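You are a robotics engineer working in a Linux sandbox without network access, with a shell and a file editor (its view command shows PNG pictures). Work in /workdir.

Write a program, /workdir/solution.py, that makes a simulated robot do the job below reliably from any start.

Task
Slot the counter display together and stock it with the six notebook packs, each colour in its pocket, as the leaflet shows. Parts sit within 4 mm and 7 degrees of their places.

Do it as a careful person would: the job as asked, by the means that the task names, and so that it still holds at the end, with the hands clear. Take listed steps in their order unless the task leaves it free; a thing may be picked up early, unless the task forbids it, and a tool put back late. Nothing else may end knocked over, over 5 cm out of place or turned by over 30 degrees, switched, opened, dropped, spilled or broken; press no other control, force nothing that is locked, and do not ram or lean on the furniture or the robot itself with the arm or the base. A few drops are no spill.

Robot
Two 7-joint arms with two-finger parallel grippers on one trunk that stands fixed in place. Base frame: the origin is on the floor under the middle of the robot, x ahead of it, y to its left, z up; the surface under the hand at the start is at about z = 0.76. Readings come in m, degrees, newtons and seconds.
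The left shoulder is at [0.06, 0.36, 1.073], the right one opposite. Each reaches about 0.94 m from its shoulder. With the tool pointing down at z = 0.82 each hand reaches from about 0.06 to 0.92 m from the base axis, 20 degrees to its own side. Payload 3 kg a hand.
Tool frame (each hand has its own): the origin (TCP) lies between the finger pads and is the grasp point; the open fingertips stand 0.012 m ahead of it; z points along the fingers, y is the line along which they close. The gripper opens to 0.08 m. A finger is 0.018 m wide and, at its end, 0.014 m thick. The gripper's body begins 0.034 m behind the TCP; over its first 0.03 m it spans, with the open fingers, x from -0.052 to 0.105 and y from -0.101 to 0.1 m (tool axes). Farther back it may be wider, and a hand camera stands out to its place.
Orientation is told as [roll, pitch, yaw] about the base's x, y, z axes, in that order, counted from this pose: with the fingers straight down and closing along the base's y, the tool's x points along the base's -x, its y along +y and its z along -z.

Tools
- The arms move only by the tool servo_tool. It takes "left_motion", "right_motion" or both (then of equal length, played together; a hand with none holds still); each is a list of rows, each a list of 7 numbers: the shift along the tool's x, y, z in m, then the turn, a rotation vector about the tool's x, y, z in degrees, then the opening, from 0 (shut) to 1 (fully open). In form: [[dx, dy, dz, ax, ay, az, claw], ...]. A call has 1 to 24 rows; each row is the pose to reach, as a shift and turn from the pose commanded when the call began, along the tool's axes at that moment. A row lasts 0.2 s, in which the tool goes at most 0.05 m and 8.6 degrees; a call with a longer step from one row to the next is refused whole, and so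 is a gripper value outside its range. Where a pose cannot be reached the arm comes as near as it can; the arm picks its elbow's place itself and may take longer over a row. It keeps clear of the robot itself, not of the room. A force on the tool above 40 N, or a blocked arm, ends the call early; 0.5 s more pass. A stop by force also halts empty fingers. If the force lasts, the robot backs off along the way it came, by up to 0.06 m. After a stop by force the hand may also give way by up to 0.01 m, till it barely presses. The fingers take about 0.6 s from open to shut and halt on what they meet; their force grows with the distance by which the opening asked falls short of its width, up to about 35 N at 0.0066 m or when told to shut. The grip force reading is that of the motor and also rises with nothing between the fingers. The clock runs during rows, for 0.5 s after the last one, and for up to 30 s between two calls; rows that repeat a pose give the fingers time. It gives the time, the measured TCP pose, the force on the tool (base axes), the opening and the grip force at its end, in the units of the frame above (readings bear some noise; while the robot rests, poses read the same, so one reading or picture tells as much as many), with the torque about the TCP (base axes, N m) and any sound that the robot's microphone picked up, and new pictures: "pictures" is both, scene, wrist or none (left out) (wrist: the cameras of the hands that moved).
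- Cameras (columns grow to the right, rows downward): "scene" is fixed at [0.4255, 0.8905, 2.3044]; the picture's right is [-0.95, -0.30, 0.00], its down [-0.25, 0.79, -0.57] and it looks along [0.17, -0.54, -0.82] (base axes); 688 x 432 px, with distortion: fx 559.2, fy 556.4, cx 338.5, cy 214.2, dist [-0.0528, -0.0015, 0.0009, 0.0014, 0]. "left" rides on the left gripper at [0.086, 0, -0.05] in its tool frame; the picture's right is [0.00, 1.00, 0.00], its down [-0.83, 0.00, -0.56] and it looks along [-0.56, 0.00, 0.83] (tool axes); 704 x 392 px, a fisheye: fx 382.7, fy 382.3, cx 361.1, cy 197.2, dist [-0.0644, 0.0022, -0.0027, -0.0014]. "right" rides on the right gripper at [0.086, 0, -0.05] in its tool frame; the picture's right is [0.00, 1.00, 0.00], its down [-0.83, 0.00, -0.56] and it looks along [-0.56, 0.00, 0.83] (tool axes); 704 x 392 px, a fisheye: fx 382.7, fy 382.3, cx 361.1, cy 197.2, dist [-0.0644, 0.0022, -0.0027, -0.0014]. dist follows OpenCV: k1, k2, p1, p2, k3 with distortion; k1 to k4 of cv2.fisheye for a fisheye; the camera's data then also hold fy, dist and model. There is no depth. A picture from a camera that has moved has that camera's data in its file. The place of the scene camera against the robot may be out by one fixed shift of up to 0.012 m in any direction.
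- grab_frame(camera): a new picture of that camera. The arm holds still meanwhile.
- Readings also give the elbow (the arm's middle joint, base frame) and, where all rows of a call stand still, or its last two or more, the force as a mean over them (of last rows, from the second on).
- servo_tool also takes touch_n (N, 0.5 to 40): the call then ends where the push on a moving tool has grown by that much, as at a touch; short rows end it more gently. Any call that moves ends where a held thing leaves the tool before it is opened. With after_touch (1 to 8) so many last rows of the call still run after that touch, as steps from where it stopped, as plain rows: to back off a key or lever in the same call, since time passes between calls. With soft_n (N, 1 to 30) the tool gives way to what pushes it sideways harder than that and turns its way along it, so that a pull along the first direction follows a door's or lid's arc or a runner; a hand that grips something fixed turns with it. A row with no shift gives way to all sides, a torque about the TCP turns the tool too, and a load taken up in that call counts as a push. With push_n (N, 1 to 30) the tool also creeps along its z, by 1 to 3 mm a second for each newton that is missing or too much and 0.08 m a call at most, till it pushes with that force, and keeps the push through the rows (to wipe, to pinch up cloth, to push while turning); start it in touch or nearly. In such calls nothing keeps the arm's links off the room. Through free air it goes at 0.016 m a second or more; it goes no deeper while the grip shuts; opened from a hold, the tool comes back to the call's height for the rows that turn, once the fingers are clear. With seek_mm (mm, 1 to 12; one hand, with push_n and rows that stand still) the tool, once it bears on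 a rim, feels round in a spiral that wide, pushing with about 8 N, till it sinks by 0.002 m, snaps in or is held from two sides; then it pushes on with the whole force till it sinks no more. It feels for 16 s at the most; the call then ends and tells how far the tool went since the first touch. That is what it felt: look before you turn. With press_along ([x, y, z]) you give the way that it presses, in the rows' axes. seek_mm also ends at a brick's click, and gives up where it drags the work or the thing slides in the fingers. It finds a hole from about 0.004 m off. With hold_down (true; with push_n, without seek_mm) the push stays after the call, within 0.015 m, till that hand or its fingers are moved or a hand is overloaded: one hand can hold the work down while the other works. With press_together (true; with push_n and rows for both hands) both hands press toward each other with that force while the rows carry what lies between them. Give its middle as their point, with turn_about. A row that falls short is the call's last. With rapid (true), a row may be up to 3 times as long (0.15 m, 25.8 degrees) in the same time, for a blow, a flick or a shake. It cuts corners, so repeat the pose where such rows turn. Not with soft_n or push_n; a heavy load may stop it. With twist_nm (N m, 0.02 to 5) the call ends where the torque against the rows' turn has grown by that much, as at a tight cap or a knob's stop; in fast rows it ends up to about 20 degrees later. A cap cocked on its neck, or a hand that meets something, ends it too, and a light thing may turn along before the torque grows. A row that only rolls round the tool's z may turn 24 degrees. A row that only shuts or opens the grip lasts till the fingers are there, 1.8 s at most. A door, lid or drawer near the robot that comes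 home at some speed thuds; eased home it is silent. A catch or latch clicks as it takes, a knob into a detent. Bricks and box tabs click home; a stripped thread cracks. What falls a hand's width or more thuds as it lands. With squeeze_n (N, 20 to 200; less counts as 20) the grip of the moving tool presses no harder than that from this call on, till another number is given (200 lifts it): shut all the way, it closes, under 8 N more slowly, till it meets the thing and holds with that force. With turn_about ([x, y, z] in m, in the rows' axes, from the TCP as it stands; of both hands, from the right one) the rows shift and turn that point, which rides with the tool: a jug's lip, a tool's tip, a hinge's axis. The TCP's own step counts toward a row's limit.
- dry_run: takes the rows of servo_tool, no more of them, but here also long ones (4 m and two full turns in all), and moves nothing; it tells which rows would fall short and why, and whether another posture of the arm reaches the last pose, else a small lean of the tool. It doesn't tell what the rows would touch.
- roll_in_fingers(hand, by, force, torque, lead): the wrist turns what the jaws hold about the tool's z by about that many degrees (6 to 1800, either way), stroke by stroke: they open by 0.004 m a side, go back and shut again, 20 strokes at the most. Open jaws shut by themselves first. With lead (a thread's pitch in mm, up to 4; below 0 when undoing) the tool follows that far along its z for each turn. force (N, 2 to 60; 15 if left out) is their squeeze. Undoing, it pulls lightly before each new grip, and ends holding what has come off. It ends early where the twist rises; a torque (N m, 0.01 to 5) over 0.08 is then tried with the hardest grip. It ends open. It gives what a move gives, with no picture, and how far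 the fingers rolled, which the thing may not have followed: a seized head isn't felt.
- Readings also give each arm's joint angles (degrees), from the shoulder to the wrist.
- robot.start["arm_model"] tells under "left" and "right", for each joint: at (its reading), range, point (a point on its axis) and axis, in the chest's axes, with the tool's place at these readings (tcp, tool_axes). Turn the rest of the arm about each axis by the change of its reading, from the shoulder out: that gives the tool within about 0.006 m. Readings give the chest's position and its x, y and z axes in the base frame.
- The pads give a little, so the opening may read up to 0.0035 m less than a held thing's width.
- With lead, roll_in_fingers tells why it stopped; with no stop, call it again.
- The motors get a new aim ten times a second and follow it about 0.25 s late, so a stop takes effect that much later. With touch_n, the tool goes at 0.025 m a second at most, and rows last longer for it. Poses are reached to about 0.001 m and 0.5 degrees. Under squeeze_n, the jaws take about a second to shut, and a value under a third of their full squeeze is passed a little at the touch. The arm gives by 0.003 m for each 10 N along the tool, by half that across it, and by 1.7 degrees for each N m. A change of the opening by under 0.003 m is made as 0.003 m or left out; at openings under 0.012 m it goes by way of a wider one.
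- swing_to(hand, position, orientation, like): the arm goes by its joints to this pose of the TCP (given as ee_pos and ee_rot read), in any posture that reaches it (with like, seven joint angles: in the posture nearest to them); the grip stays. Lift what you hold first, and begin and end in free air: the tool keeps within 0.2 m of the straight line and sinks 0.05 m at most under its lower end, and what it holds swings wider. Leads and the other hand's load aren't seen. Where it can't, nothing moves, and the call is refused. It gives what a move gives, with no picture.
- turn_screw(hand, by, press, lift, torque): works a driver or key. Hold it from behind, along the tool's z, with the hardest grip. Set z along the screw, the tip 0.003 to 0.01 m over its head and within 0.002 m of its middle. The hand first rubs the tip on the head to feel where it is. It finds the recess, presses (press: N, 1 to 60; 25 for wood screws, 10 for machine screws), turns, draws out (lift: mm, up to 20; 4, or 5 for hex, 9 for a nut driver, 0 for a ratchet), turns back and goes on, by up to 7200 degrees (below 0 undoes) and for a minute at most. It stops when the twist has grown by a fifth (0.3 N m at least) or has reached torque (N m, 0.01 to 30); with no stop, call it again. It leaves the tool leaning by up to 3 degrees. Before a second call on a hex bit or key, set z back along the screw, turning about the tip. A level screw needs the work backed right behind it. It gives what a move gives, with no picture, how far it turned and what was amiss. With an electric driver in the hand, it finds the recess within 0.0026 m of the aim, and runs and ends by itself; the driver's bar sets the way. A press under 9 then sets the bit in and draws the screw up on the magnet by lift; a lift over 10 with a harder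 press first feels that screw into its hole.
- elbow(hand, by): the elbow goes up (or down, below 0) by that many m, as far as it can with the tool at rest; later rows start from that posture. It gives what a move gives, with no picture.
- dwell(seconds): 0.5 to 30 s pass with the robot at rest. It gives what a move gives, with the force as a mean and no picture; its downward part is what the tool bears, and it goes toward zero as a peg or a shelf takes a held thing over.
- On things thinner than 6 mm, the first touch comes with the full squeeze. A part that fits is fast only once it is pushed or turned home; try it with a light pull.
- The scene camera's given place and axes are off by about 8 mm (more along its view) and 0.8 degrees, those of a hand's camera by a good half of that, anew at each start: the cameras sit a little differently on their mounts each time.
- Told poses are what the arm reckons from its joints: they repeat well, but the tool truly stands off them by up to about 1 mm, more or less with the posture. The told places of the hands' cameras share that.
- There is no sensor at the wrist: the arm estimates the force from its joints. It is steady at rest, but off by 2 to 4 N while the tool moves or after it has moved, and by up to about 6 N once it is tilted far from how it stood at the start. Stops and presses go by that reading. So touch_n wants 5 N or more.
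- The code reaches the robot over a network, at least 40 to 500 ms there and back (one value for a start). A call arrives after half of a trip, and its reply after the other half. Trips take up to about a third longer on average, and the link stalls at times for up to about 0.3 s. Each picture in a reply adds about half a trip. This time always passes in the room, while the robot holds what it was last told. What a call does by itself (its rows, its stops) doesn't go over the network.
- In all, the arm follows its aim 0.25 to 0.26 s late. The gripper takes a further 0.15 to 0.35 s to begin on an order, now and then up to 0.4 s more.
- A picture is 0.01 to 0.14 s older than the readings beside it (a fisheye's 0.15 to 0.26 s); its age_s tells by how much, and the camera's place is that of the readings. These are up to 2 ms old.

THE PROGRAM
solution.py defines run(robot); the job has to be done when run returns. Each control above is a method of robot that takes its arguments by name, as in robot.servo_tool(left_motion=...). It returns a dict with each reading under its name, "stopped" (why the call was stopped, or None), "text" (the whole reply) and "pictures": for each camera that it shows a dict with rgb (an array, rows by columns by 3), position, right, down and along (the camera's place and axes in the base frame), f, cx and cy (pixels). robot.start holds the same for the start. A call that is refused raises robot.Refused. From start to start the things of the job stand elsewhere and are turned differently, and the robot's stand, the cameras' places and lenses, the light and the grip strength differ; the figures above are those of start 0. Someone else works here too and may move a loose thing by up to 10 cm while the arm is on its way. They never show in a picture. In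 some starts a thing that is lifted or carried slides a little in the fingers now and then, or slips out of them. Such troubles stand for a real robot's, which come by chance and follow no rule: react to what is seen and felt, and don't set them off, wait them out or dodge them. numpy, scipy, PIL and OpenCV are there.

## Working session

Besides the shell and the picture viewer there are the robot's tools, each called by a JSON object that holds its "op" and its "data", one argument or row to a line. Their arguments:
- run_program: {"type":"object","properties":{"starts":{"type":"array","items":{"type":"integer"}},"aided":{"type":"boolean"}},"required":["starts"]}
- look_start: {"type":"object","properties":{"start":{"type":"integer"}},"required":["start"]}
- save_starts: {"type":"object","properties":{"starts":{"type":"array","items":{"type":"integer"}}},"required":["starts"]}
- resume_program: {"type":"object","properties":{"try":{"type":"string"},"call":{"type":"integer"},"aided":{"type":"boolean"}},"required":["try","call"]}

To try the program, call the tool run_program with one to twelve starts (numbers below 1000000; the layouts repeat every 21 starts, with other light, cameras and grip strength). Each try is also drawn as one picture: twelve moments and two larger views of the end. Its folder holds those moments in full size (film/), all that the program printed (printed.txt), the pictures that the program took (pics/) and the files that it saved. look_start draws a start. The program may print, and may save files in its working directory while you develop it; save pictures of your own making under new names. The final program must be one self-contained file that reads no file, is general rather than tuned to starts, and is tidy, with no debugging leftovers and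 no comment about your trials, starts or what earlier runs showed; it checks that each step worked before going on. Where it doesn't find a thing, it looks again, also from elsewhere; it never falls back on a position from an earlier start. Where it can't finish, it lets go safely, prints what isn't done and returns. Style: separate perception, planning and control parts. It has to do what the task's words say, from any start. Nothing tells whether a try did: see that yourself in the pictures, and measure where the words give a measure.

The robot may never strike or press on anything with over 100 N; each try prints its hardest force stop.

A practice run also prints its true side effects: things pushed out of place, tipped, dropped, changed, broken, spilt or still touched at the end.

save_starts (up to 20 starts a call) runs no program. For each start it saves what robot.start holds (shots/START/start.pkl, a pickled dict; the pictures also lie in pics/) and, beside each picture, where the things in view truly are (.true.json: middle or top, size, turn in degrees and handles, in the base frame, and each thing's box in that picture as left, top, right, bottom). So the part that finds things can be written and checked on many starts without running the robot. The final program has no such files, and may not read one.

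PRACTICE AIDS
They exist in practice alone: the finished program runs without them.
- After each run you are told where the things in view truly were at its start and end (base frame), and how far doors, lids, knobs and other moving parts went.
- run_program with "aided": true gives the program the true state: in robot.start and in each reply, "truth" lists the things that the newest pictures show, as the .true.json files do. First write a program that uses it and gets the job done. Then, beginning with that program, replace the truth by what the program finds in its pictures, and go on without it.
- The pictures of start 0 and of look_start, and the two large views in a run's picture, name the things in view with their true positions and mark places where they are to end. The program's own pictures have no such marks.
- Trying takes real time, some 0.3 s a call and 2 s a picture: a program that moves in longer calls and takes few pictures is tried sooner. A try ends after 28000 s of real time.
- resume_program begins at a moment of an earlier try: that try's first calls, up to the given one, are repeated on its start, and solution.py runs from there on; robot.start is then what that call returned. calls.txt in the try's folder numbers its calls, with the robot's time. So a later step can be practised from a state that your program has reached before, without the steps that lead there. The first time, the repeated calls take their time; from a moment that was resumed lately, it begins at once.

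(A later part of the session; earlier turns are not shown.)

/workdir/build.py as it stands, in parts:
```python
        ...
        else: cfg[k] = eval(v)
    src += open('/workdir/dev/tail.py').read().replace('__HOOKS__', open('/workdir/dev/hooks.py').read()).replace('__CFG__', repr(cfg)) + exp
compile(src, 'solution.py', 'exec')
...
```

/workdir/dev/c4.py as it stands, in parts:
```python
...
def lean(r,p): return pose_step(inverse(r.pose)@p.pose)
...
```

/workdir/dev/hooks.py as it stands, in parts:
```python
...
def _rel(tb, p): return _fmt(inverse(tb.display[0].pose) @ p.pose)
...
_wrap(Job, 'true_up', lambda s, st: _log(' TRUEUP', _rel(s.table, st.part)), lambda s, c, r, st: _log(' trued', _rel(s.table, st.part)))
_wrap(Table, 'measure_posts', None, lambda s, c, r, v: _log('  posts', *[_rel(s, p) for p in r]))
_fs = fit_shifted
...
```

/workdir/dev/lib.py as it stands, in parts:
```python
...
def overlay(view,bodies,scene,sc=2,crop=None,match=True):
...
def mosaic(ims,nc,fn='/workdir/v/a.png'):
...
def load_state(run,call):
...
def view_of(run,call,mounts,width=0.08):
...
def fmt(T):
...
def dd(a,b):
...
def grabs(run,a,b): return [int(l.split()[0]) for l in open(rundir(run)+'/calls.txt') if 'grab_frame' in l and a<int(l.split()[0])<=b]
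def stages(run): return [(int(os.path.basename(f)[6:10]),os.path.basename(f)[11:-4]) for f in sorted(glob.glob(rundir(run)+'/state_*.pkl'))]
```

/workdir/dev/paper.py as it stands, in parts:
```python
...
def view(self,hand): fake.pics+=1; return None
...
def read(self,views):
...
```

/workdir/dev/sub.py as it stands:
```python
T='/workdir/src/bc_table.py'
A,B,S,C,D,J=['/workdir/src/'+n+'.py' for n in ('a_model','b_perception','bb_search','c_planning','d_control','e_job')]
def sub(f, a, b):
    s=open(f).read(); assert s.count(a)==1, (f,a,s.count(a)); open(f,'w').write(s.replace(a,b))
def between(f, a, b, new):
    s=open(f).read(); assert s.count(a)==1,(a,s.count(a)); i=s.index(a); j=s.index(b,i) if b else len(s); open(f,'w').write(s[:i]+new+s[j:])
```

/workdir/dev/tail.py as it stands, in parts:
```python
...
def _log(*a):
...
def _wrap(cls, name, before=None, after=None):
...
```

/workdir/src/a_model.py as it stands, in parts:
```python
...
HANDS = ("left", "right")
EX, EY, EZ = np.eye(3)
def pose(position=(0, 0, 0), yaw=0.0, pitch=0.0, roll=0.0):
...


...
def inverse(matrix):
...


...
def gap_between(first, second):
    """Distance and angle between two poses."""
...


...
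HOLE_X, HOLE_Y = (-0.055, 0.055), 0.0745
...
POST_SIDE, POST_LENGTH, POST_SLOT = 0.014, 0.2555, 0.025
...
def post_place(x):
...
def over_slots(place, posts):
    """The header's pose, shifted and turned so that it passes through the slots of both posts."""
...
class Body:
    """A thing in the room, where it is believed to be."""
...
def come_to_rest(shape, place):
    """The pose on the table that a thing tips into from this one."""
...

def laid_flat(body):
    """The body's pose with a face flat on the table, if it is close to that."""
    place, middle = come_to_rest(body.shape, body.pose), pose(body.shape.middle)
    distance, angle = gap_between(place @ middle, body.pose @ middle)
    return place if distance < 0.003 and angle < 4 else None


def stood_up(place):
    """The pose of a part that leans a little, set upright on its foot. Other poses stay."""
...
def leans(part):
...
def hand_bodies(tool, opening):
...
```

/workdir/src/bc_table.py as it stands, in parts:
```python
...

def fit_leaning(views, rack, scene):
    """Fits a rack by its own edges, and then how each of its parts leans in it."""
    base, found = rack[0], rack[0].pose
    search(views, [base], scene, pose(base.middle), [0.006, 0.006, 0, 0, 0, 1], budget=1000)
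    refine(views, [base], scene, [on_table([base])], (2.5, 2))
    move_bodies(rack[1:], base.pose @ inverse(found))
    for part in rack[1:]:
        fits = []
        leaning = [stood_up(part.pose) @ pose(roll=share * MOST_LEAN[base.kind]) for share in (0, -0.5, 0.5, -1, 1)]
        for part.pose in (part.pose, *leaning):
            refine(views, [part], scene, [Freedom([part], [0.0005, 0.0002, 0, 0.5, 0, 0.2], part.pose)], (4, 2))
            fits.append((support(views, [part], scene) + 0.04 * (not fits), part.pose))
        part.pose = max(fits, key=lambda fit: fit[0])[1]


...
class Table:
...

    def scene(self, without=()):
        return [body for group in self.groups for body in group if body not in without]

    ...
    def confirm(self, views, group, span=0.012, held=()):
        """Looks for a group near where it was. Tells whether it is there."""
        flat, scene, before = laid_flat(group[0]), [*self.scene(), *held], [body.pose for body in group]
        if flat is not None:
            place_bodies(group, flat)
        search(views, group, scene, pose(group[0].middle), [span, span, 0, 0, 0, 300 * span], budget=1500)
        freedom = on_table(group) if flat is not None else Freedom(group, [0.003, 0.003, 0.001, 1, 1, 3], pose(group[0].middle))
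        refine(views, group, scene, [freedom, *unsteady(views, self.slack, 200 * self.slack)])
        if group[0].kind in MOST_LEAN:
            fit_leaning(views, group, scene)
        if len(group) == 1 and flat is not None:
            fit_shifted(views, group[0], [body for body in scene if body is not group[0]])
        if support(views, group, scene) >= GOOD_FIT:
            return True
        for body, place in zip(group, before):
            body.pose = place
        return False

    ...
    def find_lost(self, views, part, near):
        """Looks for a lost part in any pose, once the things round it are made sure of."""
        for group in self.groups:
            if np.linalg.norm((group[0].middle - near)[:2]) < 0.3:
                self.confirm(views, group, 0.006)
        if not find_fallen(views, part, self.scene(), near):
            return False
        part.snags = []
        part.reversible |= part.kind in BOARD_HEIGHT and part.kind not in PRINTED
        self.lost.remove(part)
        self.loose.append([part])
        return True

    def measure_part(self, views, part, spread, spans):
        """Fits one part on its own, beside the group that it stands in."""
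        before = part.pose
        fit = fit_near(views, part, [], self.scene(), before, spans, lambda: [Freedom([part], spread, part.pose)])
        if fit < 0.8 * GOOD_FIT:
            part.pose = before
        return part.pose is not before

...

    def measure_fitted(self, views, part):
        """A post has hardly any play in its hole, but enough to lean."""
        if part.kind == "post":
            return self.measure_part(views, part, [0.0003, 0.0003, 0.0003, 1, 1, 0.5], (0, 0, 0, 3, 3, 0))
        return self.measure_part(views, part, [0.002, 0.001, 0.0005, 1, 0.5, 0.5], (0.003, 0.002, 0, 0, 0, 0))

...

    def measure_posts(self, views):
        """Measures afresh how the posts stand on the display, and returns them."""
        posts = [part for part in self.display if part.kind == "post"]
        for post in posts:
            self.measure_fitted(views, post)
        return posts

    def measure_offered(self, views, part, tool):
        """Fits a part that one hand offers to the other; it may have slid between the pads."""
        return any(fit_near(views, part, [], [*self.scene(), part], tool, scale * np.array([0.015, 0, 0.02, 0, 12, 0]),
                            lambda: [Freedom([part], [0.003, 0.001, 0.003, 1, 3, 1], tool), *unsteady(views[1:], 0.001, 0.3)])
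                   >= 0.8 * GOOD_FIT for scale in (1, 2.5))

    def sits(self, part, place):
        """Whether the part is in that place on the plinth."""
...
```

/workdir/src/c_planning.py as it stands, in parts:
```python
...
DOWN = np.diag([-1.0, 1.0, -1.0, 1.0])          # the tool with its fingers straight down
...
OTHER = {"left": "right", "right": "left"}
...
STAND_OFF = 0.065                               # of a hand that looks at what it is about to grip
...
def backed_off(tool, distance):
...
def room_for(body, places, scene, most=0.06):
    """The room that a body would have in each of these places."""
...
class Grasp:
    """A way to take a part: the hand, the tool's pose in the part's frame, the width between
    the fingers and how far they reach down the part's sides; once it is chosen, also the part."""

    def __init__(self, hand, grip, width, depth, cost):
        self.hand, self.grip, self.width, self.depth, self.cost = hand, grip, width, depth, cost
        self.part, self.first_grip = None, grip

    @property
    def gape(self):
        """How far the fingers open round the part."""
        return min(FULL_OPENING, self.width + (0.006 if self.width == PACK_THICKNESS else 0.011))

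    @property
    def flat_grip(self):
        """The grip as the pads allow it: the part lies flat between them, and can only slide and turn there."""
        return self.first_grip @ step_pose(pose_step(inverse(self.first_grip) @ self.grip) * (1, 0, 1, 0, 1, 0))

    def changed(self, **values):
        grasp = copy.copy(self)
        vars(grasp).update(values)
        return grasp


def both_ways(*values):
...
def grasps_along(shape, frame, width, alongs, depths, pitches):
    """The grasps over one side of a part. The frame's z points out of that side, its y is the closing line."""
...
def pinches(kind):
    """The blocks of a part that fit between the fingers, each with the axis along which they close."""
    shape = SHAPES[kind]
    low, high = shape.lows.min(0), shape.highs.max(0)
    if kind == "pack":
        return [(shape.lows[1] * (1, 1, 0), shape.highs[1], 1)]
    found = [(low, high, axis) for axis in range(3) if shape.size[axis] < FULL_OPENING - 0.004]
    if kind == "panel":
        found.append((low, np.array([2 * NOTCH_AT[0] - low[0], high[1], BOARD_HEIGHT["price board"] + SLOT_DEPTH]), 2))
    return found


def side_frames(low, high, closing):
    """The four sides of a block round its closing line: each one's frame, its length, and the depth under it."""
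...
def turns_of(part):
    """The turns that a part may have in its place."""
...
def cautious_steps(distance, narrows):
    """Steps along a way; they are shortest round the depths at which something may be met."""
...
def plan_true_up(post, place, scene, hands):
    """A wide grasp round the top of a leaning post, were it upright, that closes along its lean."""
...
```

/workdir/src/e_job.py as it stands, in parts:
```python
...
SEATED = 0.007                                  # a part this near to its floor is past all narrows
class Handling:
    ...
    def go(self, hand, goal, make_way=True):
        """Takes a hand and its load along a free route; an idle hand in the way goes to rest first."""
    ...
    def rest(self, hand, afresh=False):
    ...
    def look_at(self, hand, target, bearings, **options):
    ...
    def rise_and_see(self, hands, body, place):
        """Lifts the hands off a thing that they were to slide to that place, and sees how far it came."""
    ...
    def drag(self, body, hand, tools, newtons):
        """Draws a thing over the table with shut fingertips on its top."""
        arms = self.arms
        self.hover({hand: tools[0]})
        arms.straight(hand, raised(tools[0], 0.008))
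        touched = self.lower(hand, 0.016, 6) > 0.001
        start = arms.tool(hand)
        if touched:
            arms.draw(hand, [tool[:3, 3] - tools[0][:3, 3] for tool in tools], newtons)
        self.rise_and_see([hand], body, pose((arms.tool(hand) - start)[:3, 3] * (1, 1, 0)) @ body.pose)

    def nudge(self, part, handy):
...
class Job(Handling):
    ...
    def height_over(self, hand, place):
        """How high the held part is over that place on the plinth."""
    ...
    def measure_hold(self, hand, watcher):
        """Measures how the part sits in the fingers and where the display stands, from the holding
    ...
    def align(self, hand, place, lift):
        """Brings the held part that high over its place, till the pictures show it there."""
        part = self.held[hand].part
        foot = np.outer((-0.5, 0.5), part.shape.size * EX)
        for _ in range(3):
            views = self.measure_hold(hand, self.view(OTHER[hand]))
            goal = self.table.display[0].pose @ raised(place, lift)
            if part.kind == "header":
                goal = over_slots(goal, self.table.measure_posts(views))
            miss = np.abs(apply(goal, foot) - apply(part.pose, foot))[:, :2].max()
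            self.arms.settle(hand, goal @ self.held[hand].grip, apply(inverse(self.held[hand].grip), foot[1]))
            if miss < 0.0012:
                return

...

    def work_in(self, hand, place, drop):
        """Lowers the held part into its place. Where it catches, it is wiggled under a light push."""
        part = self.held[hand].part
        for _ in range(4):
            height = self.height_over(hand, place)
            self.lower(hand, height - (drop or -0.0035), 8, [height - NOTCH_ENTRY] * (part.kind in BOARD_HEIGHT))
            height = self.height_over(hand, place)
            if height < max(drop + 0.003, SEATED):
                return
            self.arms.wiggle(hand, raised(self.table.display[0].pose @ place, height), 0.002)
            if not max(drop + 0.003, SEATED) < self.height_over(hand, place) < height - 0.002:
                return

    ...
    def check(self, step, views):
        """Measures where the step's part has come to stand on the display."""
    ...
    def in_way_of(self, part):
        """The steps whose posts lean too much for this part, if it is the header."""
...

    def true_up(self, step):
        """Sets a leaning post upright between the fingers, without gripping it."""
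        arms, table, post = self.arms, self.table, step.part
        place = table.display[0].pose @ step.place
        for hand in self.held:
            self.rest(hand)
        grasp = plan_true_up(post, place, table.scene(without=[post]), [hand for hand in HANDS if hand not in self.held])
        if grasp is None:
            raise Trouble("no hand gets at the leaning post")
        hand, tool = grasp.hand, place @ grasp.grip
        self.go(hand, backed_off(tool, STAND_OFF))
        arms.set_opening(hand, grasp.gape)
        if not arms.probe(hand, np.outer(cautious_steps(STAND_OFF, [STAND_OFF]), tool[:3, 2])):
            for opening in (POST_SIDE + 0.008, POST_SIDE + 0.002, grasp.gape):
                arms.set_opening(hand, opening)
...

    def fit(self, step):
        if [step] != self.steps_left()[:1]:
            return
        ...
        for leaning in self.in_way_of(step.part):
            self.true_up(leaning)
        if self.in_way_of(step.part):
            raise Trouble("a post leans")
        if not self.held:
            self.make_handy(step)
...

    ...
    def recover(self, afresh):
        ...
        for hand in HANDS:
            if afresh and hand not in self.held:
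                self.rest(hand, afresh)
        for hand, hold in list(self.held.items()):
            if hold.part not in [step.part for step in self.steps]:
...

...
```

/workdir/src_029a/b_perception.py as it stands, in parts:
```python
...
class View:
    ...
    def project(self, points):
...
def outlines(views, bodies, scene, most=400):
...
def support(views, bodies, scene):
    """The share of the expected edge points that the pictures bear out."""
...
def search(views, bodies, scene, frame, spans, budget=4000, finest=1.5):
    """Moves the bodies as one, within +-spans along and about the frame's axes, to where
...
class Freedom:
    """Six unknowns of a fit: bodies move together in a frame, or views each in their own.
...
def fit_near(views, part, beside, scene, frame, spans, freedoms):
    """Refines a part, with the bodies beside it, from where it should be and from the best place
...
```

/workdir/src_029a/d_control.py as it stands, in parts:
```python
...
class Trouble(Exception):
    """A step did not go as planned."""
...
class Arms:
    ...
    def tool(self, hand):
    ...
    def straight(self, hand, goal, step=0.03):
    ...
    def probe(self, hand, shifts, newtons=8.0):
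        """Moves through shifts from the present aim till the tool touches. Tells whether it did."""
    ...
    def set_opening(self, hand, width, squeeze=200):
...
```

```bash
cd /workdir && cat > /tmp/t.py <<'EOF'
exec(open('/workdir/dev/lib.py').read())
for run in ['030_start26','028_start29','028_start30','028_start25','028_start26','028_start21','027_start15','027_start18','027_start19','027_start22','027_start28']:
    st=[c for c,n in stages(run) if n=='fit_header']
    try: job=load_state(run,st[0])
    except Exception as e: print(run,e); continue
    T=job.table; posts=[p for p in T.display if p.kind=='post']
    if run!='030_start26':
        for p,x in zip(posts,HOLE_X): p.pose=T.display[0].pose@post_place(x)
    g=grabs(run,st[0],st[0]+50)
    print(run,g)
    for a,b in zip(g,g[1:]):
        if b!=a+1: continue
        vs=[view_of(run,c,T.mounts,0.004) for c in (a,b)]
        for v in vs:
            if v.hand=='right': v.hands=view_of(run,a if v is vs[0] else b,T.mounts,0.08).hands
        L=[v for v in vs if v.hand=='left'][0]; tool=L.told@inverse(_CAM)
        for v in vs:
            if v.hand=='right': v.hands+=hand_bodies(tool,0.004)
        hd=Body('header',tool@inverse(pose((0,0,0.047))@DOWN)); sc=[*T.scene(),hd]
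        out=[]
        for p in posts:
            b0=p.pose; f=support(vs,[p],sc); n=sum(map(len,outlines(vs,[p],sc)))
            search(vs,[p],sc,b0,(0,0,0,3,3,0)); out.append('n%d %.2f->%.2f %s'%(n,f,support(vs,[p],sc),dd(b0,p.pose)[18:])); p.pose=b0
        print('  ',a,'z%.3f'%tool[2,3],*out)
EOF
python /tmp/t.py
```

```text
030_start26 [1718, 1735, 1736, 1739, 1740, 1744, 1745, 1750, 1751, 1757, 1758]
   1735 z1.115 n115 0.35->0.47  -2.40 -0.86 -0.00) n152 0.61->0.61  -0.00 -0.00 -0.00)
   1739 z1.074 n89 0.35->0.51  -1.80 -1.50 0.00) n134 0.51->0.51  -0.00 -0.00 -0.00)
   1744 z1.073 n74 0.29->0.48 -2.40 -1.00 -0.00) n129 0.41->0.64  -0.00 0.38 0.00)
   1750 z1.072 n93 0.23->0.48  -3.00 -0.00 -0.00) n126 0.41->0.70  -0.00 0.38 0.00)
   1757 z1.046 n108 0.22->0.39  -0.14 -2.36 0.00) n132 0.32->0.40  -3.00 0.60 0.00)
028_start29 [802, 814, 815, 818, 819, 828, 829, 830, 834, 837, 840, 844, 846]
   814 z1.117 n105 0.24->0.56  1.50 1.71 0.00) n98 0.47->0.75 -0.00 0.50 0.00)
   818 z1.094 n124 0.30->0.58  1.20 1.71 0.00) n113 0.52->0.67  -0.00 0.38 -0.00)
   828 z1.123 n113 0.32->0.73  -0.00 3.00 -0.00) n105 0.36->0.78 3.00 0.43 -0.00)Traceback (most recent call last):
  File "/tmp/t.py", line 16, in <module>
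    L=[v for v in vs if v.hand=='left'][0]; tool=L.told@inverse(_CAM)
      ~~~~~~~~~~~~~~~~~~~~~~~~~~~~~~~~~^^^
IndexError: list index out of range
```

```bash
cd /workdir && cat > /tmp/t3.py <<'EOF'
exec(open('/workdir/dev/lib.py').read())
run='030_start26'; job=load_state(run,1712); T=job.table; posts=[p for p in T.display if p.kind=='post']
print([fmt(inverse(T.display[0].pose)@p.pose) for p in posts], grabs(run,1665,1790))
ims=[]
for c in (1674,1675,1711,1712,1735,1739,1757,1771,1774):
    v=view_of(run,c,T.mounts); im=overlay(v,posts,T.scene(),3)
    px=v.project(posts[0].middle+0.05*EZ); u,w=(v.limit-px)*3
    u=int(np.clip(u,230,im.shape[1]-230)); w=int(np.clip(w,260,im.shape[0]-260))
    ims.append(im[w-260:w+260,u-230:u+230])
mosaic(ims,3)
EOF
python /tmp/t3.py
```

```text
['(-55.0 74.6 7.9 | 0.22 0.07 -89.89)', '(54.9 74.9 8.0 | 0.09 0.45 -89.88)'] [1674, 1675, 1681, 1693, 1694, 1697, 1698, 1711, 1712, 1718, 1735, 1736, 1739, 1740, 1744, 1745, 1750, 1751, 1757, 1758, 1772, 1774, 1778, 1779]
```

View /workdir/v/a.png

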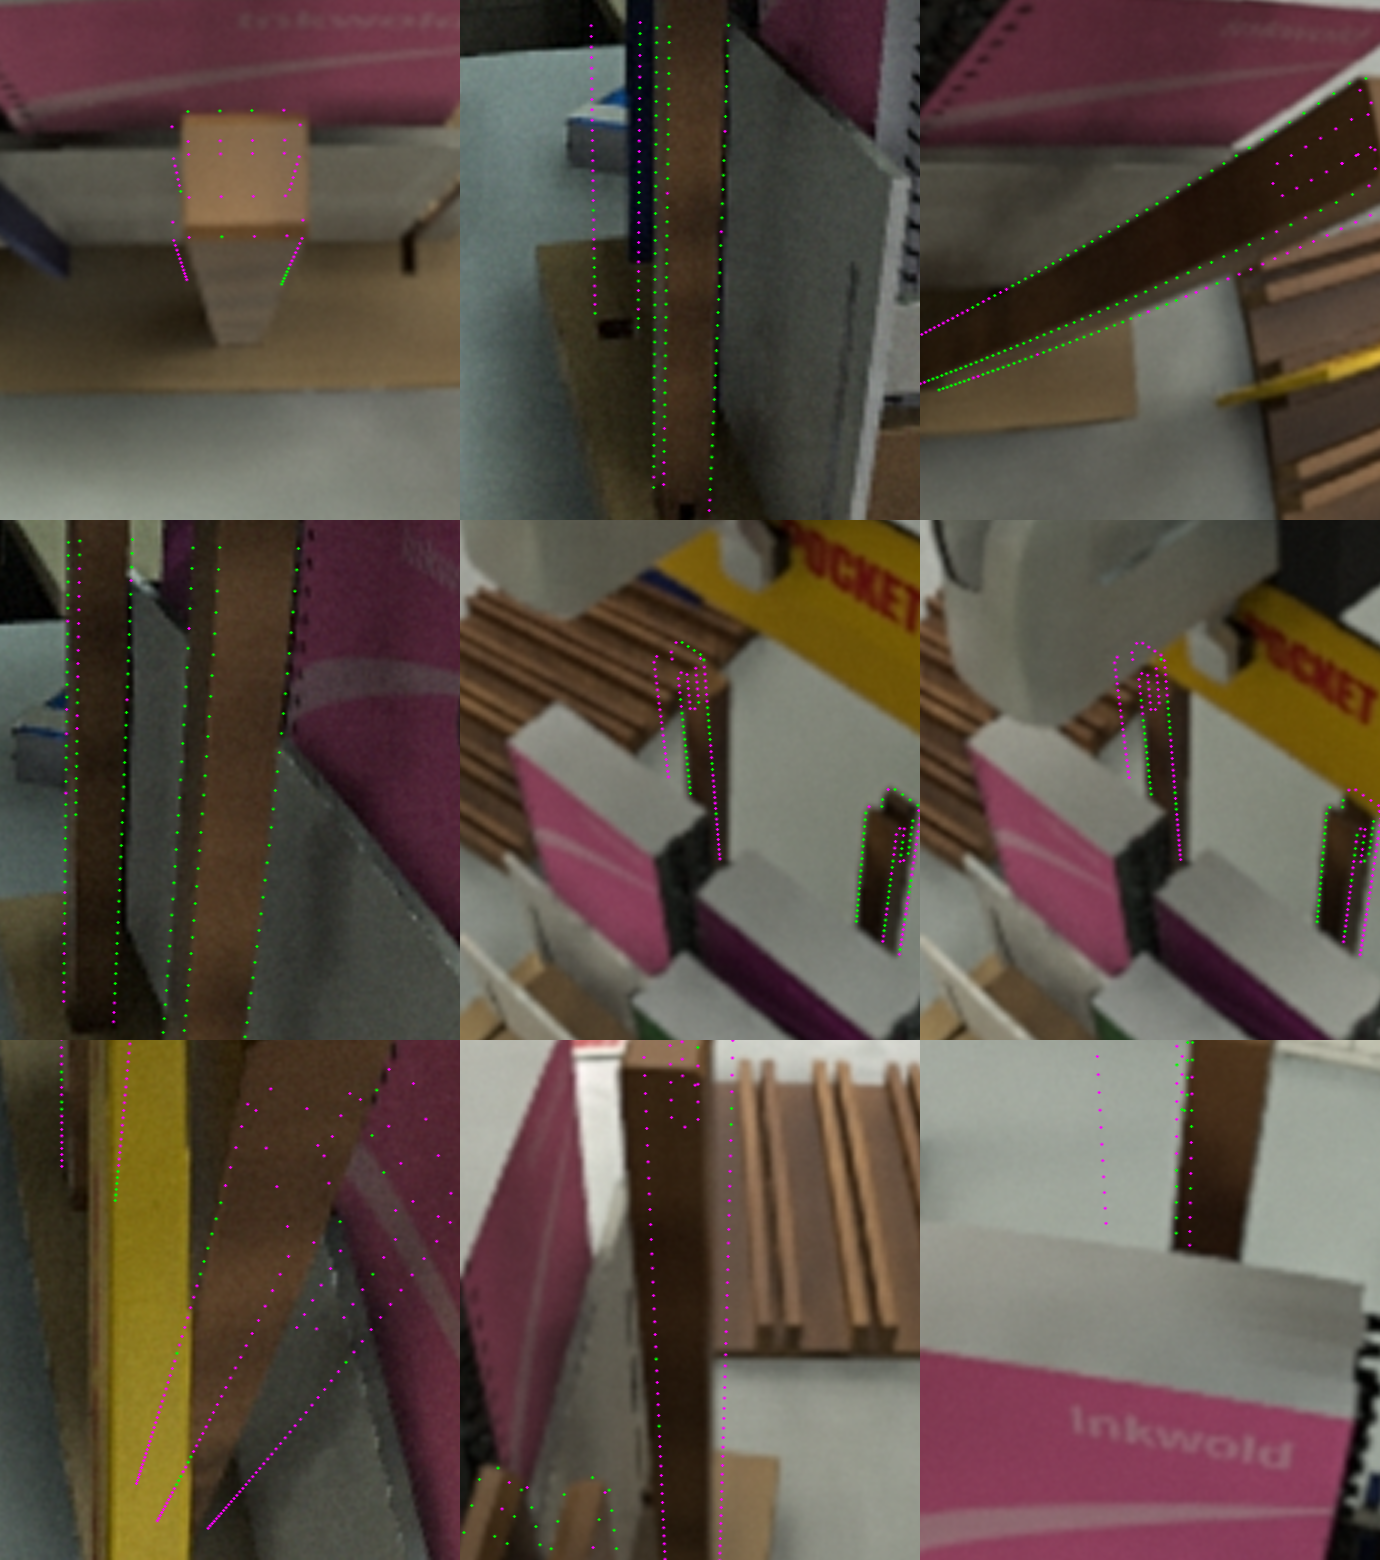

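```bash
cd /workdir && cp -r src src_030 && python - <<'EOF'
exec(open('dev/sub.py').read())
# flat parts
sub(A,'''def laid_flat(body):
    """The body's pose with a face flat on the table, if it is close to that."""
    place, middle = come_to_rest(body.shape, body.pose), pose(body.shape.middle)
    distance, angle = gap_between(place @ middle, body.pose @ middle)
    return place if distance < 0.003 and angle < 4 else None


''','')
sub(T,'''def fit_leaning(''','''def laid_flat(body, others):
    """The body's pose with a face flat on the table, if it is close to that or has nothing to lean on."""
    place, middle = come_to_rest(body.shape, body.pose), pose(body.shape.middle)
    distance, angle = gap_between(place @ middle, body.pose @ middle)
    return place if distance < 0.003 and angle < 4 or room_for(body, body.pose, others)[0] > 0.006 else None


def fit_leaning(''')
sub(T,'''        flat, scene, before = laid_flat(group[0]), [*self.scene(), *held], [body.pose for body in group]
''','''        flat = laid_flat(group[0], self.scene(without=group))
        scene, before = [*self.scene(), *held], [body.pose for body in group]
''')
sub(T,'''        self.loose.append([part])
        return True
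''','''        self.loose.append([part])
        self.confirm(views, [part], 0.004)
        return True
''')
sub(J,'''        self.rise_and_see([hand], body, pose((arms.tool(hand) - start)[:3, 3] * (1, 1, 0)) @ body.pose)
''','''        shift = pose((arms.tool(hand) - start)[:3, 3] * (1, 1, 0))
        self.rise_and_see([hand], body, come_to_rest(body.shape, shift @ body.pose))
''')
sub(C,'''    if kind == "pack":
        for frame, _, room in side_frames(shape.lows[0], shape.highs[0], 2):
            if room < 0.05:
                found += grasps_along(shape, frame, shape.highs[0, 2], both_ways(0.055), (0.02, 0.012), (0,))
''','')
# posts and header
sub(T,'''    def measure_part(self, views, part, spread, spans):
        """Fits one part on its own, beside the group that it stands in."""
        before = part.pose
        fit = fit_near(views, part, [], self.scene(), before, spans, lambda: [Freedom([part], spread, part.pose)])
''','''    def measure_part(self, views, part, spread, spans, held=()):
        """Fits one part on its own, beside the group that it stands in."""
        before = part.pose
        fit = fit_near(views, part, [], [*self.scene(), *held], before, spans, lambda: [Freedom([part], spread, part.pose)])
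''')
sub(T,'''    def measure_fitted(self, views, part):''','''    def measure_fitted(self, views, part, held=()):''')
sub(T,'''1, 1, 0.5], (0, 0, 0, 3, 3, 0))''','''1, 1, 0.5], (0, 0, 0, 3, 3, 0), held)''')
between(T,'''    def measure_posts(''','''    def measure_offered(''','''    def posts_toppled(self, views, header):
        """Measures afresh how the posts stand under the held header. Tells whether one has come to lean."""
        upright = [post for post in self.posts if not leans(post)]
        for post in self.posts:
            self.measure_fitted(views, post, [header])
        return any(map(leans, upright))

''')
sub(T,'''    def scene(self, without=()):''','''    @property
    def posts(self):
        return [part for part in self.display if part.kind == "post"]

    def scene(self, without=()):''')
sub(J,'''                goal = over_slots(goal, self.table.measure_posts(views))
''','''                if self.table.posts_toppled(views, part):
                    raise Trouble("a post leans")
                goal = over_slots(goal, self.table.posts)
''')
sub(J,'''                if part.kind == "header":
                    table.measure_posts([self.view(hand), self.view(OTHER[hand])])
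                if self.height_over(hand, place) < max(drop + 0.003, SEATED) and not self.in_way_of(part):
                    return drop
''','''                seated = self.height_over(hand, place) < max(drop + 0.003, SEATED)
                if part.kind == "header":
                    seated = self.in_both_slots(hand, place) and seated
                if seated:
                    return drop
''')
sub(J,'''    def work_in(self, hand, place, drop):''','''    def in_both_slots(self, hand, place):
        """A header that misses a slot turns in the fingers, or pushes the post aside."""
        header, views = self.held[hand].part, self.measure_hold(hand, self.view(OTHER[hand]))
        return not self.table.posts_toppled(views, header) and self.table.sits(header, place)

    def work_in(self, hand, place, drop):''')
between(J,'''    def true_up(self, step):''','''    def fit(self, step):''','''    def check_post(self, step, hand):
        """Measures a post on the display from its side and from the front."""
        self.check(step, [self.look_at(hand, step.part.middle + 0.07 * EZ, (bearing, bearing - 15, bearing + 15))
                          for bearing in (100, 15)])

    def true_up(self, step):
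        """Sets a leaning post upright between the fingers, without gripping it."""
        arms, table, post = self.arms, self.table, step.part
        place, hands = table.display[0].pose @ step.place, [hand for hand in HANDS if hand not in self.held]
        for hand in self.held:
            self.rest(hand)
        self.check_post(step, hands[-1])
        for _ in range(2):
            grasp = plan_true_up(post, place, table.scene(without=[post]), hands) if leans(post) else None
            if grasp is None:
                return
            hand, tool = grasp.hand, place @ grasp.grip
            self.go(hand, backed_off(tool, STAND_OFF))
            arms.set_opening(hand, grasp.gape)
            if not arms.probe(hand, np.outer(cautious_steps(STAND_OFF, [STAND_OFF]), tool[:3, 2])):
                for opening in (POST_SIDE + 0.008, POST_SIDE + 0.002, grasp.gape):
                    arms.set_opening(hand, opening)
                post.pose = max((place @ turn for turn in turns_of(post)), key=lambda turned: np.sum(turned * post.pose))
            arms.straight(hand, backed_off(tool, STAND_OFF), 0.012)
            self.check_post(step, hand)

''')
sub(J,'''            self.true_up(leaning)
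        if self.in_way_of(step.part):
            raise Trouble("a post leans")
''','''            self.true_up(leaning)
''')
sub(J,'''            if afresh and hand not in self.held:
                self.rest(hand, afresh)
''','''            if afresh:
                self.rest(hand, afresh)
''')
s=open('dev/hooks.py').read()
s=s.replace("""_wrap(Table, 'measure_posts', None, lambda s, c, r, v: _log('  posts', *[_rel(s, p) for p in r]))""","""_wrap(Table, 'posts_toppled', None, lambda s, c, r, *a: _log('  posts', r, *[_rel(s, p) for p in s.posts]))""")
open('dev/hooks.py','w').write(s)
EOF
grep -n "measure_posts\|in_way_of\|\.posts" src/*.py dev/*.py | cut -c1-170; python build.py state=runs/028_start26/state_0949_fit_header.pkl
```

```text
src/bc_table.py:202:        upright = [post for post in self.posts if not leans(post)]
src/bc_table.py:203:        for post in self.posts:
src/e_job.py:517:                if self.table.posts_toppled(views, part):
src/e_job.py:519:                goal = over_slots(goal, self.table.posts)
src/e_job.py:564:            if self.in_way_of(part):
src/e_job.py:571:        return not self.table.posts_toppled(views, header) and self.table.sits(header, place)
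src/e_job.py:651:    def in_way_of(self, part):
src/e_job.py:691:        for leaning in self.in_way_of(step.part):
dev/hooks.py:31:_wrap(Table, 'posts_toppled', None, lambda s, c, r, *a: _log('  posts', r, *[_rel(s, p) for p in s.posts]))
resume at call 949
3081 lines
```

```bash
cd /workdir && python build.py attempts=5
```

```text
3081 lines
```

{"op": "run_program", "data": {
  "starts": [42,44,47,48,32,38,35]
}}

```text
start 42: the program ran to its end; ended at 1975 s after 876 calls; force stops 1, the hardest at 40 N; side effects: none; picture: runs/031_start42/film.png
truly, at the start (base frame, m): display plinth middle [0.747, -0.062, 0.773], turned 136.0 degrees; stepped side panel middle [0.78, 0.274, 0.842], turned -90.0 degrees; stepped side panel middle [0.82, 0.274, 0.842], turned -90.0 degrees; stepped side panel middle [0.86, 0.274, 0.842], turned -90.0 degrees; price board middle [0.62, 0.265, 0.788], turned -90.0 degrees; low cross board middle [0.7, 0.265, 0.803], turned -90.0 degrees; high cross board middle [0.74, 0.265, 0.818], turned -90.0 degrees; tall cross board middle [0.9, 0.265, 0.833], turned -90.0 degrees; low riser middle [0.542, 0.264, 0.775], turned 112.0 degrees; low riser middle [0.481, 0.075, 0.775], turned 63.0 degrees; tall riser middle [0.506, -0.312, 0.79], turned -153.0 degrees; tall riser middle [0.435, -0.107, 0.79], turned -162.0 degrees; blue notebook pack middle [0.756, -0.438, 0.839], turned -85.0 degrees; orange notebook pack middle [0.804, -0.303, 0.839], turned -85.0 degrees; red notebook pack middle [0.684, -0.314, 0.839], turned -85.0 degrees; green notebook pack middle [0.816, -0.432, 0.839], turned -85.0 degrees
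truly, at the end (base frame, m): display plinth middle [0.535, -0.053, 0.773], turned -92.0 degrees; stepped side panel middle [0.528, 0.057, 0.844], turned -2.0 degrees; stepped side panel middle [0.525, -0.053, 0.844], turned -2.0 degrees; stepped side panel middle [0.522, -0.163, 0.844], turned -2.0 degrees; price board middle [0.468, -0.052, 0.808], turned -92.0 degrees; low cross board middle [0.506, -0.053, 0.823], turned -92.0 degrees; high cross board middle [0.544, -0.054, 0.838], turned -92.0 degrees; tall cross board middle [0.582, -0.055, 0.853], turned -92.0 degrees; blue notebook pack middle [0.489, 0.003, 0.859], turned -92.0 degrees; orange notebook pack middle [0.486, -0.107, 0.859], turned -92.0 degrees; red notebook pack middle [0.528, 0.0, 0.889], turned -92.0 degrees; green notebook pack middle [0.524, -0.111, 0.889], turned -92.0 degrees; pink notebook pack middle [0.566, 0.003, 0.919], turned -92.0 degrees; purple notebook pack middle [0.56, -0.11, 0.919], turned -92.0 degrees; forked post middle [0.611, -0.001, 0.895], turned 178.0 degrees; forked post middle [0.806, -0.094, 0.767], turned 97.0 degrees
Trying again: the left hand has lost what it held.
Trying again: the right hand has lost what it held.
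solution.py:2977: UserWarning: Gimbal lock detected. Setting third angle to zero since it is not possible to uniquely determine all angles.
  if after: after(self, ctx, r, *a, **k)
solution.py:2986: UserWarning: Gimbal lock detected. Setting third angle to zero since it is not possible to uniquely determine all angles.
  _wrap(Table, 'find_lost', lambda s, v, p, near: _dump(_S['job'], 'lost'), lambda s, c, r, views, p, near: (_log('  FOUND' if r else '  NOT FOUND', p.name, len(views), _fmt(p.pose), 'rel', _rel(s, p), 'sup %.2f' % support(views, [p], s.scene())), _save('lost ' + p.name, views, [p], s.scene(), True)))
Trying again: the right hand has lost what it held.
solution.py:2975: UserWarning: Gimbal lock detected. Setting third angle to zero since it is not possible to uniquely determine all angles.
  ctx = before(self, *a, **k) if before else None
Trying again: the right hand was stopped in row 22 (right hand): the force on the tool passed its limit at 40 N (the readings are from after the stop); the commanded pose is now the measured one.
Trying again: the right hand was stopped in row 5 (right hand): the arm was blocked (forearm on something outside); the commanded pose is now the measured one.
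Trying again: the right hand was stopped in row 5 (right hand): the arm was blocked (forearm on something outside); the commanded pose is now the measured one.
Giving up: the right hand was stopped in row 5 (right hand): the arm was blocked (forearm on something outside); the commanded pose is now the measured one. Not in place: post, header.
0.19, -0.09, 0.1] left_gripper_width: 0.0796 left_gripper_force: 0.0 left_joint angles: [26.0, -48.0, -52.3, 146.3, -38.2, 72.3, -1.5] left_elbow: [-0.0921, 0.5

start 44: the program ran to its end; ended at 2389 s after 990 calls; force stops 0; side effects: none; picture: runs/031_start44/film.png
truly, at the start (base frame, m): display plinth middle [0.783, -0.077, 0.773], turned 85.0 degrees; stepped side panel middle [0.766, 0.264, 0.842], turned -95.0 degrees; stepped side panel middle [0.805, 0.261, 0.842], turned -95.0 degrees; stepped side panel middle [0.845, 0.257, 0.842], turned -95.0 degrees; price board middle [0.606, 0.271, 0.788], turned -95.0 degrees; low cross board middle [0.685, 0.263, 0.803], turned -95.0 degrees; high cross board middle [0.725, 0.259, 0.818], turned -95.0 degrees; tall cross board middle [0.884, 0.244, 0.833], turned -95.0 degrees; low riser middle [0.442, 0.211, 0.775], turned 89.0 degrees; low riser middle [0.532, -0.013, 0.775], turned 137.0 degrees; tall riser middle [0.528, -0.176, 0.79], turned 6.0 degrees; tall riser middle [0.502, -0.308, 0.79], turned 87.0 degrees; blue notebook pack middle [0.71, -0.453, 0.839], turned -91.0 degrees; orange notebook pack middle [0.772, -0.324, 0.839], turned -91.0 degrees; red notebook pack middle [0.652, -0.322, 0.839], turned -91.0 degrees; green notebook pack middle [0.77, -0.454, 0.839], turned -91.0 degrees
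truly, at the end (base frame, m): display plinth middle [0.533, -0.063, 0.773], turned 51.0 degrees; stepped side panel middle [0.766, 0.264, 0.842], turned -95.0 degrees; stepped side panel middle [0.805, 0.261, 0.842], turned -95.0 degrees; stepped side panel middle [0.845, 0.257, 0.842], turned -95.0 degrees; price board middle [0.606, 0.271, 0.788], turned -95.0 degrees; low cross board middle [0.685, 0.263, 0.803], turned -95.0 degrees; high cross board middle [0.725, 0.259, 0.818], turned -95.0 degrees; tall cross board middle [0.884, 0.244, 0.833], turned -95.0 degrees; low riser middle [0.442, 0.211, 0.775], turned 89.0 degrees; low riser middle [0.488, 0.345, 0.775], turned 0.0 degrees; tall riser middle [0.512, -0.43, 0.79], turned 0.0 degrees; tall riser middle [0.489, -0.33, 0.79], turned 0.0 degrees; blue notebook pack middle [0.71, -0.453, 0.839], turned -91.0 degrees; orange notebook pack middle [0.772, -0.324, 0.839], turned -91.0 degrees; red notebook pack middle [0.652, -0.322, 0.839], turned -91.0 degrees; green notebook pack middle [0.77, -0.454, 0.839], turned -91.0 degrees
Trying again: the plinth could not be brought within reach.
Trying again: the plinth could not be brought within reach.
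Trying again: the plinth could not be brought within reach.
Trying again: the plinth could not be brought within reach.
Giving up: the plinth could not be brought within reach. Not in place: panel, panel, panel, price board, low board, high board, tall board, low riser, low riser, tall riser, tall riser, blue pack, orange pack, red pack, green pack, pink pack, purple pack, post, post, header.
[ 984 2377.6]   Trouble: the plinth could not be brought within reach

start 47: the program ran to its end; ended at 1589 s after 859 calls; force stops 2, the hardest at 40 N; side effects: none; picture: runs/031_start47/film.png
truly, at the start (base frame, m): display plinth middle [0.76, -0.041, 0.773], turned -2.0 degrees; stepped side panel middle [0.787, 0.345, 0.842], turned -81.0 degrees; stepped side panel middle [0.826, 0.351, 0.842], turned -81.0 degrees; stepped side panel middle [0.866, 0.357, 0.842], turned -81.0 degrees; price board middle [0.63, 0.312, 0.788], turned -81.0 degrees; low cross board middle [0.709, 0.324, 0.803], turned -81.0 degrees; high cross board middle [0.749, 0.33, 0.818], turned -81.0 degrees; tall cross board middle [0.907, 0.355, 0.833], turned -81.0 degrees; low riser middle [0.423, 0.194, 0.775], turned 13.0 degrees; low riser middle [0.593, -0.221, 0.775], turned 64.0 degrees; tall riser middle [0.516, 0.028, 0.79], turned -176.0 degrees; tall riser middle [0.47, -0.376, 0.79], turned 51.0 degrees; blue notebook pack middle [0.742, -0.389, 0.839], turned -93.0 degrees; orange notebook pack middle [0.808, -0.262, 0.839], turned -93.0 degrees; red notebook pack middle [0.688, -0.257, 0.839], turned -93.0 degrees; green notebook pack middle [0.802, -0.392, 0.839], turned -93.0 degrees
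truly, at the end (base frame, m): display plinth middle [0.527, 0.0, 0.773], turned -88.0 degrees; stepped side panel middle [0.514, 0.11, 0.844], turned 1.0 degrees; stepped side panel middle [0.517, -0.001, 0.845], turned 2.0 degrees; stepped side panel middle [0.52, -0.111, 0.844], turned 2.0 degrees; price board middle [0.46, -0.002, 0.808], turned -88.0 degrees; low cross board middle [0.498, -0.002, 0.823], turned -88.0 degrees; high cross board middle [0.536, -0.001, 0.838], turned -89.0 degrees; tall cross board middle [0.573, 0.001, 0.854], turned -89.0 degrees; blue notebook pack middle [0.48, 0.054, 0.859], turned -88.0 degrees; orange notebook pack middle [0.481, -0.057, 0.859], turned -89.0 degrees; red notebook pack middle [0.516, 0.051, 0.889], turned -88.0 degrees; green notebook pack middle [0.518, -0.057, 0.889], turned -88.0 degrees; pink notebook pack middle [0.554, 0.057, 0.919], turned -89.0 degrees; purple notebook pack middle [0.557, -0.055, 0.919], turned -89.0 degrees; forked post middle [0.603, -0.053, 0.895], turned 2.0 degrees; forked post middle [0.6, 0.057, 0.896], turned 2.0 degrees
The display is built and stocked.
[ 856 1576.8]   part header True (-0.17 0.51 -0.54 | 0.44 0.29 0.07) sup 0.90

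start 48: the program ran to its end; ended at 1655 s after 934 calls; force stops 0; side effects: none; picture: runs/031_start48/film.png
truly, at the start (base frame, m): display plinth middle [0.771, -0.084, 0.773], turned -117.0 degrees; stepped side panel middle [0.781, 0.25, 0.842], turned -84.0 degrees; stepped side panel middle [0.821, 0.254, 0.842], turned -84.0 degrees; stepped side panel middle [0.861, 0.259, 0.842], turned -84.0 degrees; price board middle [0.623, 0.224, 0.788], turned -84.0 degrees; low cross board middle [0.702, 0.233, 0.803], turned -84.0 degrees; high cross board middle [0.742, 0.237, 0.818], turned -84.0 degrees; tall cross board middle [0.901, 0.254, 0.833], turned -84.0 degrees; low riser middle [0.439, 0.104, 0.775], turned -169.0 degrees; low riser middle [0.521, -0.026, 0.775], turned 63.0 degrees; tall riser middle [0.532, -0.282, 0.79], turned 172.0 degrees; tall riser middle [0.488, -0.464, 0.79], turned -54.0 degrees; blue notebook pack middle [0.759, -0.488, 0.839], turned -85.0 degrees; orange notebook pack middle [0.808, -0.354, 0.839], turned -85.0 degrees; red notebook pack middle [0.689, -0.364, 0.839], turned -85.0 degrees; green notebook pack middle [0.819, -0.483, 0.839], turned -85.0 degrees
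truly, at the end (base frame, m): display plinth middle [0.53, -0.102, 0.773], turned -90.0 degrees; stepped side panel middle [0.52, 0.009, 0.844], turned 0.0 degrees; stepped side panel middle [0.52, -0.102, 0.844], turned 0.0 degrees; stepped side panel middle [0.519, -0.212, 0.844], turned 0.0 degrees; price board middle [0.463, -0.102, 0.808], turned -90.0 degrees; low cross board middle [0.501, -0.101, 0.823], turned -90.0 degrees; high cross board middle [0.539, -0.102, 0.838], turned -90.0 degrees; tall cross board middle [0.577, -0.102, 0.854], turned -91.0 degrees; blue notebook pack middle [0.483, -0.047, 0.859], turned -91.0 degrees; orange notebook pack middle [0.483, -0.158, 0.859], turned -91.0 degrees; red notebook pack middle [0.521, -0.048, 0.889], turned -90.0 degrees; green notebook pack middle [0.521, -0.157, 0.889], turned -91.0 degrees; pink notebook pack middle [0.56, -0.047, 0.919], turned -90.0 degrees; purple notebook pack middle [0.559, -0.158, 0.919], turned -90.0 degrees; forked post middle [0.605, -0.046, 0.896], turned -1.0 degrees; forked post middle [0.604, -0.157, 0.896], turned -1.0 degrees
Trying again: a post leans.
Trying again: a post leans.
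Trying again: a post leans.
Trying again: a post leans.
The display is built and stocked.
[ 930 1643.0]   part header True (-1.03 0.11 -0.80 | 0.29 0.49 -0.31) sup 0.89

start 32: the program ran to its end; ended at 1028 s after 451 calls; force stops 2, the hardest at 40 N; side effects: none; picture: runs/031_start32/film.png
truly, at the start (base frame, m): display plinth middle [0.808, -0.111, 0.773], turned 93.0 degrees; stepped side panel middle [0.782, 0.231, 0.842], turned -92.0 degrees; stepped side panel middle [0.822, 0.229, 0.842], turned -92.0 degrees; stepped side panel middle [0.862, 0.228, 0.842], turned -92.0 degrees; price board middle [0.622, 0.226, 0.788], turned -92.0 degrees; low cross board middle [0.702, 0.224, 0.803], turned -92.0 degrees; high cross board middle [0.742, 0.223, 0.818], turned -92.0 degrees; tall cross board middle [0.902, 0.218, 0.833], turned -92.0 degrees; low riser middle [0.654, -0.058, 0.775], turned 88.0 degrees; low riser middle [0.542, 0.038, 0.775], turned -16.0 degrees; tall riser middle [0.587, -0.308, 0.79], turned 66.0 degrees; tall riser middle [0.624, -0.162, 0.79], turned 9.0 degrees; blue notebook pack middle [0.73, -0.474, 0.839], turned -91.0 degrees; orange notebook pack middle [0.792, -0.345, 0.839], turned -91.0 degrees; red notebook pack middle [0.672, -0.343, 0.839], turned -91.0 degrees; green notebook pack middle [0.79, -0.475, 0.839], turned -91.0 degrees
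truly, at the end (base frame, m): display plinth middle [0.531, -0.092, 0.773], turned -92.0 degrees; stepped side panel middle [0.525, 0.019, 0.845], turned -2.0 degrees; stepped side panel middle [0.52, -0.091, 0.845], turned -3.0 degrees; stepped side panel middle [0.515, -0.201, 0.845], turned -2.0 degrees; price board middle [0.54, 0.227, 0.788], turned -92.0 degrees; low cross board middle [0.621, 0.225, 0.803], turned -92.0 degrees; high cross board middle [0.661, 0.223, 0.818], turned -92.0 degrees; tall cross board middle [0.821, 0.218, 0.833], turned -92.0 degrees; low riser middle [0.466, 0.326, 0.775], turned 90.0 degrees; low riser middle [0.44, 0.153, 0.775], turned 90.0 degrees; tall riser middle [0.54, -0.448, 0.79], turned -180.0 degrees; tall riser middle [0.439, -0.349, 0.79], turned 0.0 degrees; blue notebook pack middle [0.73, -0.474, 0.839], turned -91.0 degrees; orange notebook pack middle [0.792, -0.345, 0.839], turned -91.0 degrees; red notebook pack middle [0.672, -0.343, 0.839], turned -91.0 degrees; green notebook pack middle [0.79, -0.475, 0.839], turned -91.0 degrees
Trying again: the plinth could not be brought within reach.
Trying again: the price board cannot be gripped where it is.
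Trying again: the price board cannot be gripped where it is.
Trying again: the price board cannot be gripped where it is.
Trying again: the price board cannot be gripped where it is.
Giving up: the price board cannot be gripped where it is. Not in place: price board, low board, high board, tall board, low riser, low riser, tall riser, tall riser, blue pack, orange pack, red pack, green pack, pink pack, purple pack, post, post, header.
[ 448 1016.5]   Trouble: the price board cannot be gripped where it is

start 38: the program ran to its end; ended at 1546 s after 823 calls; force stops 0; side effects: none; picture: runs/031_start38/film.png
truly, at the start (base frame, m): display plinth middle [0.749, 0.058, 0.773], turned -31.0 degrees; stepped side panel middle [0.78, 0.374, 0.842], turned -90.0 degrees; stepped side panel middle [0.82, 0.374, 0.842], turned -90.0 degrees; stepped side panel middle [0.86, 0.374, 0.842], turned -90.0 degrees; price board middle [0.62, 0.365, 0.788], turned -90.0 degrees; low cross board middle [0.7, 0.365, 0.803], turned -90.0 degrees; high cross board middle [0.74, 0.365, 0.818], turned -90.0 degrees; tall cross board middle [0.9, 0.365, 0.833], turned -90.0 degrees; low riser middle [0.541, 0.287, 0.775], turned -1.0 degrees; low riser middle [0.476, -0.099, 0.775], turned -68.0 degrees; tall riser middle [0.451, -0.225, 0.79], turned 173.0 degrees; tall riser middle [0.553, -0.328, 0.79], turned -33.0 degrees; blue notebook pack middle [0.736, -0.337, 0.839], turned -92.0 degrees; orange notebook pack middle [0.802, -0.21, 0.839], turned -92.0 degrees; red notebook pack middle [0.682, -0.205, 0.839], turned -92.0 degrees; green notebook pack middle [0.796, -0.34, 0.839], turned -92.0 degrees
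truly, at the end (base frame, m): display plinth middle [0.528, 0.048, 0.773], turned -88.0 degrees; stepped side panel middle [0.515, 0.158, 0.844], turned 1.0 degrees; stepped side panel middle [0.518, 0.048, 0.844], turned 1.0 degrees; stepped side panel middle [0.521, -0.063, 0.845], turned 1.0 degrees; price board middle [0.461, 0.047, 0.809], turned -88.0 degrees; low cross board middle [0.499, 0.047, 0.823], turned -88.0 degrees; high cross board middle [0.537, 0.048, 0.838], turned -88.0 degrees; tall cross board middle [0.575, 0.049, 0.853], turned -89.0 degrees; blue notebook pack middle [0.48, 0.101, 0.859], turned -88.0 degrees; orange notebook pack middle [0.483, -0.01, 0.859], turned -88.0 degrees; red notebook pack middle [0.517, 0.104, 0.889], turned -89.0 degrees; green notebook pack middle [0.52, -0.01, 0.889], turned -88.0 degrees; pink notebook pack middle [0.556, 0.103, 0.919], turned -88.0 degrees; purple notebook pack middle [0.557, -0.01, 0.919], turned -89.0 degrees; forked post middle [0.604, -0.005, 0.895], turned 2.0 degrees; forked post middle [0.601, 0.105, 0.895], turned 2.0 degrees
Trying again: the left hand has lost what it held.
The display is built and stocked.
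[ 820 1534.6]   part header True (-0.56 0.77 -0.47 | 0.80 0.58 0.73) sup 0.93

start 35: the program ran to its end; ended at 1754 s after 915 calls; force stops 0; side effects: none; picture: runs/031_start35/film.png
truly, at the start (base frame, m): display plinth middle [0.796, 0.044, 0.773], turned -77.0 degrees; stepped side panel middle [0.773, 0.368, 0.842], turned -89.0 degrees; stepped side panel middle [0.813, 0.369, 0.842], turned -89.0 degrees; stepped side panel middle [0.853, 0.37, 0.842], turned -89.0 degrees; price board middle [0.613, 0.355, 0.788], turned -89.0 degrees; low cross board middle [0.693, 0.357, 0.803], turned -89.0 degrees; high cross board middle [0.733, 0.358, 0.818], turned -89.0 degrees; tall cross board middle [0.893, 0.362, 0.833], turned -89.0 degrees; low riser middle [0.503, -0.081, 0.775], turned -63.0 degrees; low riser middle [0.598, -0.03, 0.775], turned -63.0 degrees; tall riser middle [0.598, 0.085, 0.79], turned -177.0 degrees; tall riser middle [0.56, -0.309, 0.79], turned 109.0 degrees; blue notebook pack middle [0.716, -0.32, 0.839], turned -92.0 degrees; orange notebook pack middle [0.781, -0.192, 0.839], turned -92.0 degrees; red notebook pack middle [0.661, -0.187, 0.839], turned -92.0 degrees; green notebook pack middle [0.776, -0.322, 0.839], turned -92.0 degrees
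truly, at the end (base frame, m): display plinth middle [0.527, 0.049, 0.773], turned -88.0 degrees; stepped side panel middle [0.513, 0.159, 0.844], turned 2.0 degrees; stepped side panel middle [0.518, 0.049, 0.844], turned 2.0 degrees; stepped side panel middle [0.522, -0.061, 0.844], turned 2.0 degrees; price board middle [0.461, 0.047, 0.808], turned -88.0 degrees; low cross board middle [0.498, 0.049, 0.823], turned -88.0 degrees; high cross board middle [0.537, 0.051, 0.838], turned -88.0 degrees; tall cross board middle [0.575, 0.051, 0.854], turned -88.0 degrees; tall riser middle [0.555, 0.107, 0.816], turned 93.0 degrees; blue notebook pack middle [0.477, 0.101, 0.859], turned -88.0 degrees; orange notebook pack middle [0.483, -0.008, 0.859], turned -88.0 degrees; red notebook pack middle [0.517, 0.102, 0.889], turned -88.0 degrees; green notebook pack middle [0.521, -0.007, 0.889], turned -87.0 degrees; pink notebook pack middle [0.555, 0.103, 0.919], turned -87.0 degrees; purple notebook pack middle [0.558, -0.005, 0.919], turned -88.0 degrees; forked post middle [0.6, 0.107, 0.895], turned 2.0 degrees
Trying again: a post leans.
Trying again: a post leans.
Trying again: a post leans.
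Trying again: a post leans.
Giving up: a post leans. Not in place: header.
[ 910 1742.8]   lower 37.0 left 8.7
```

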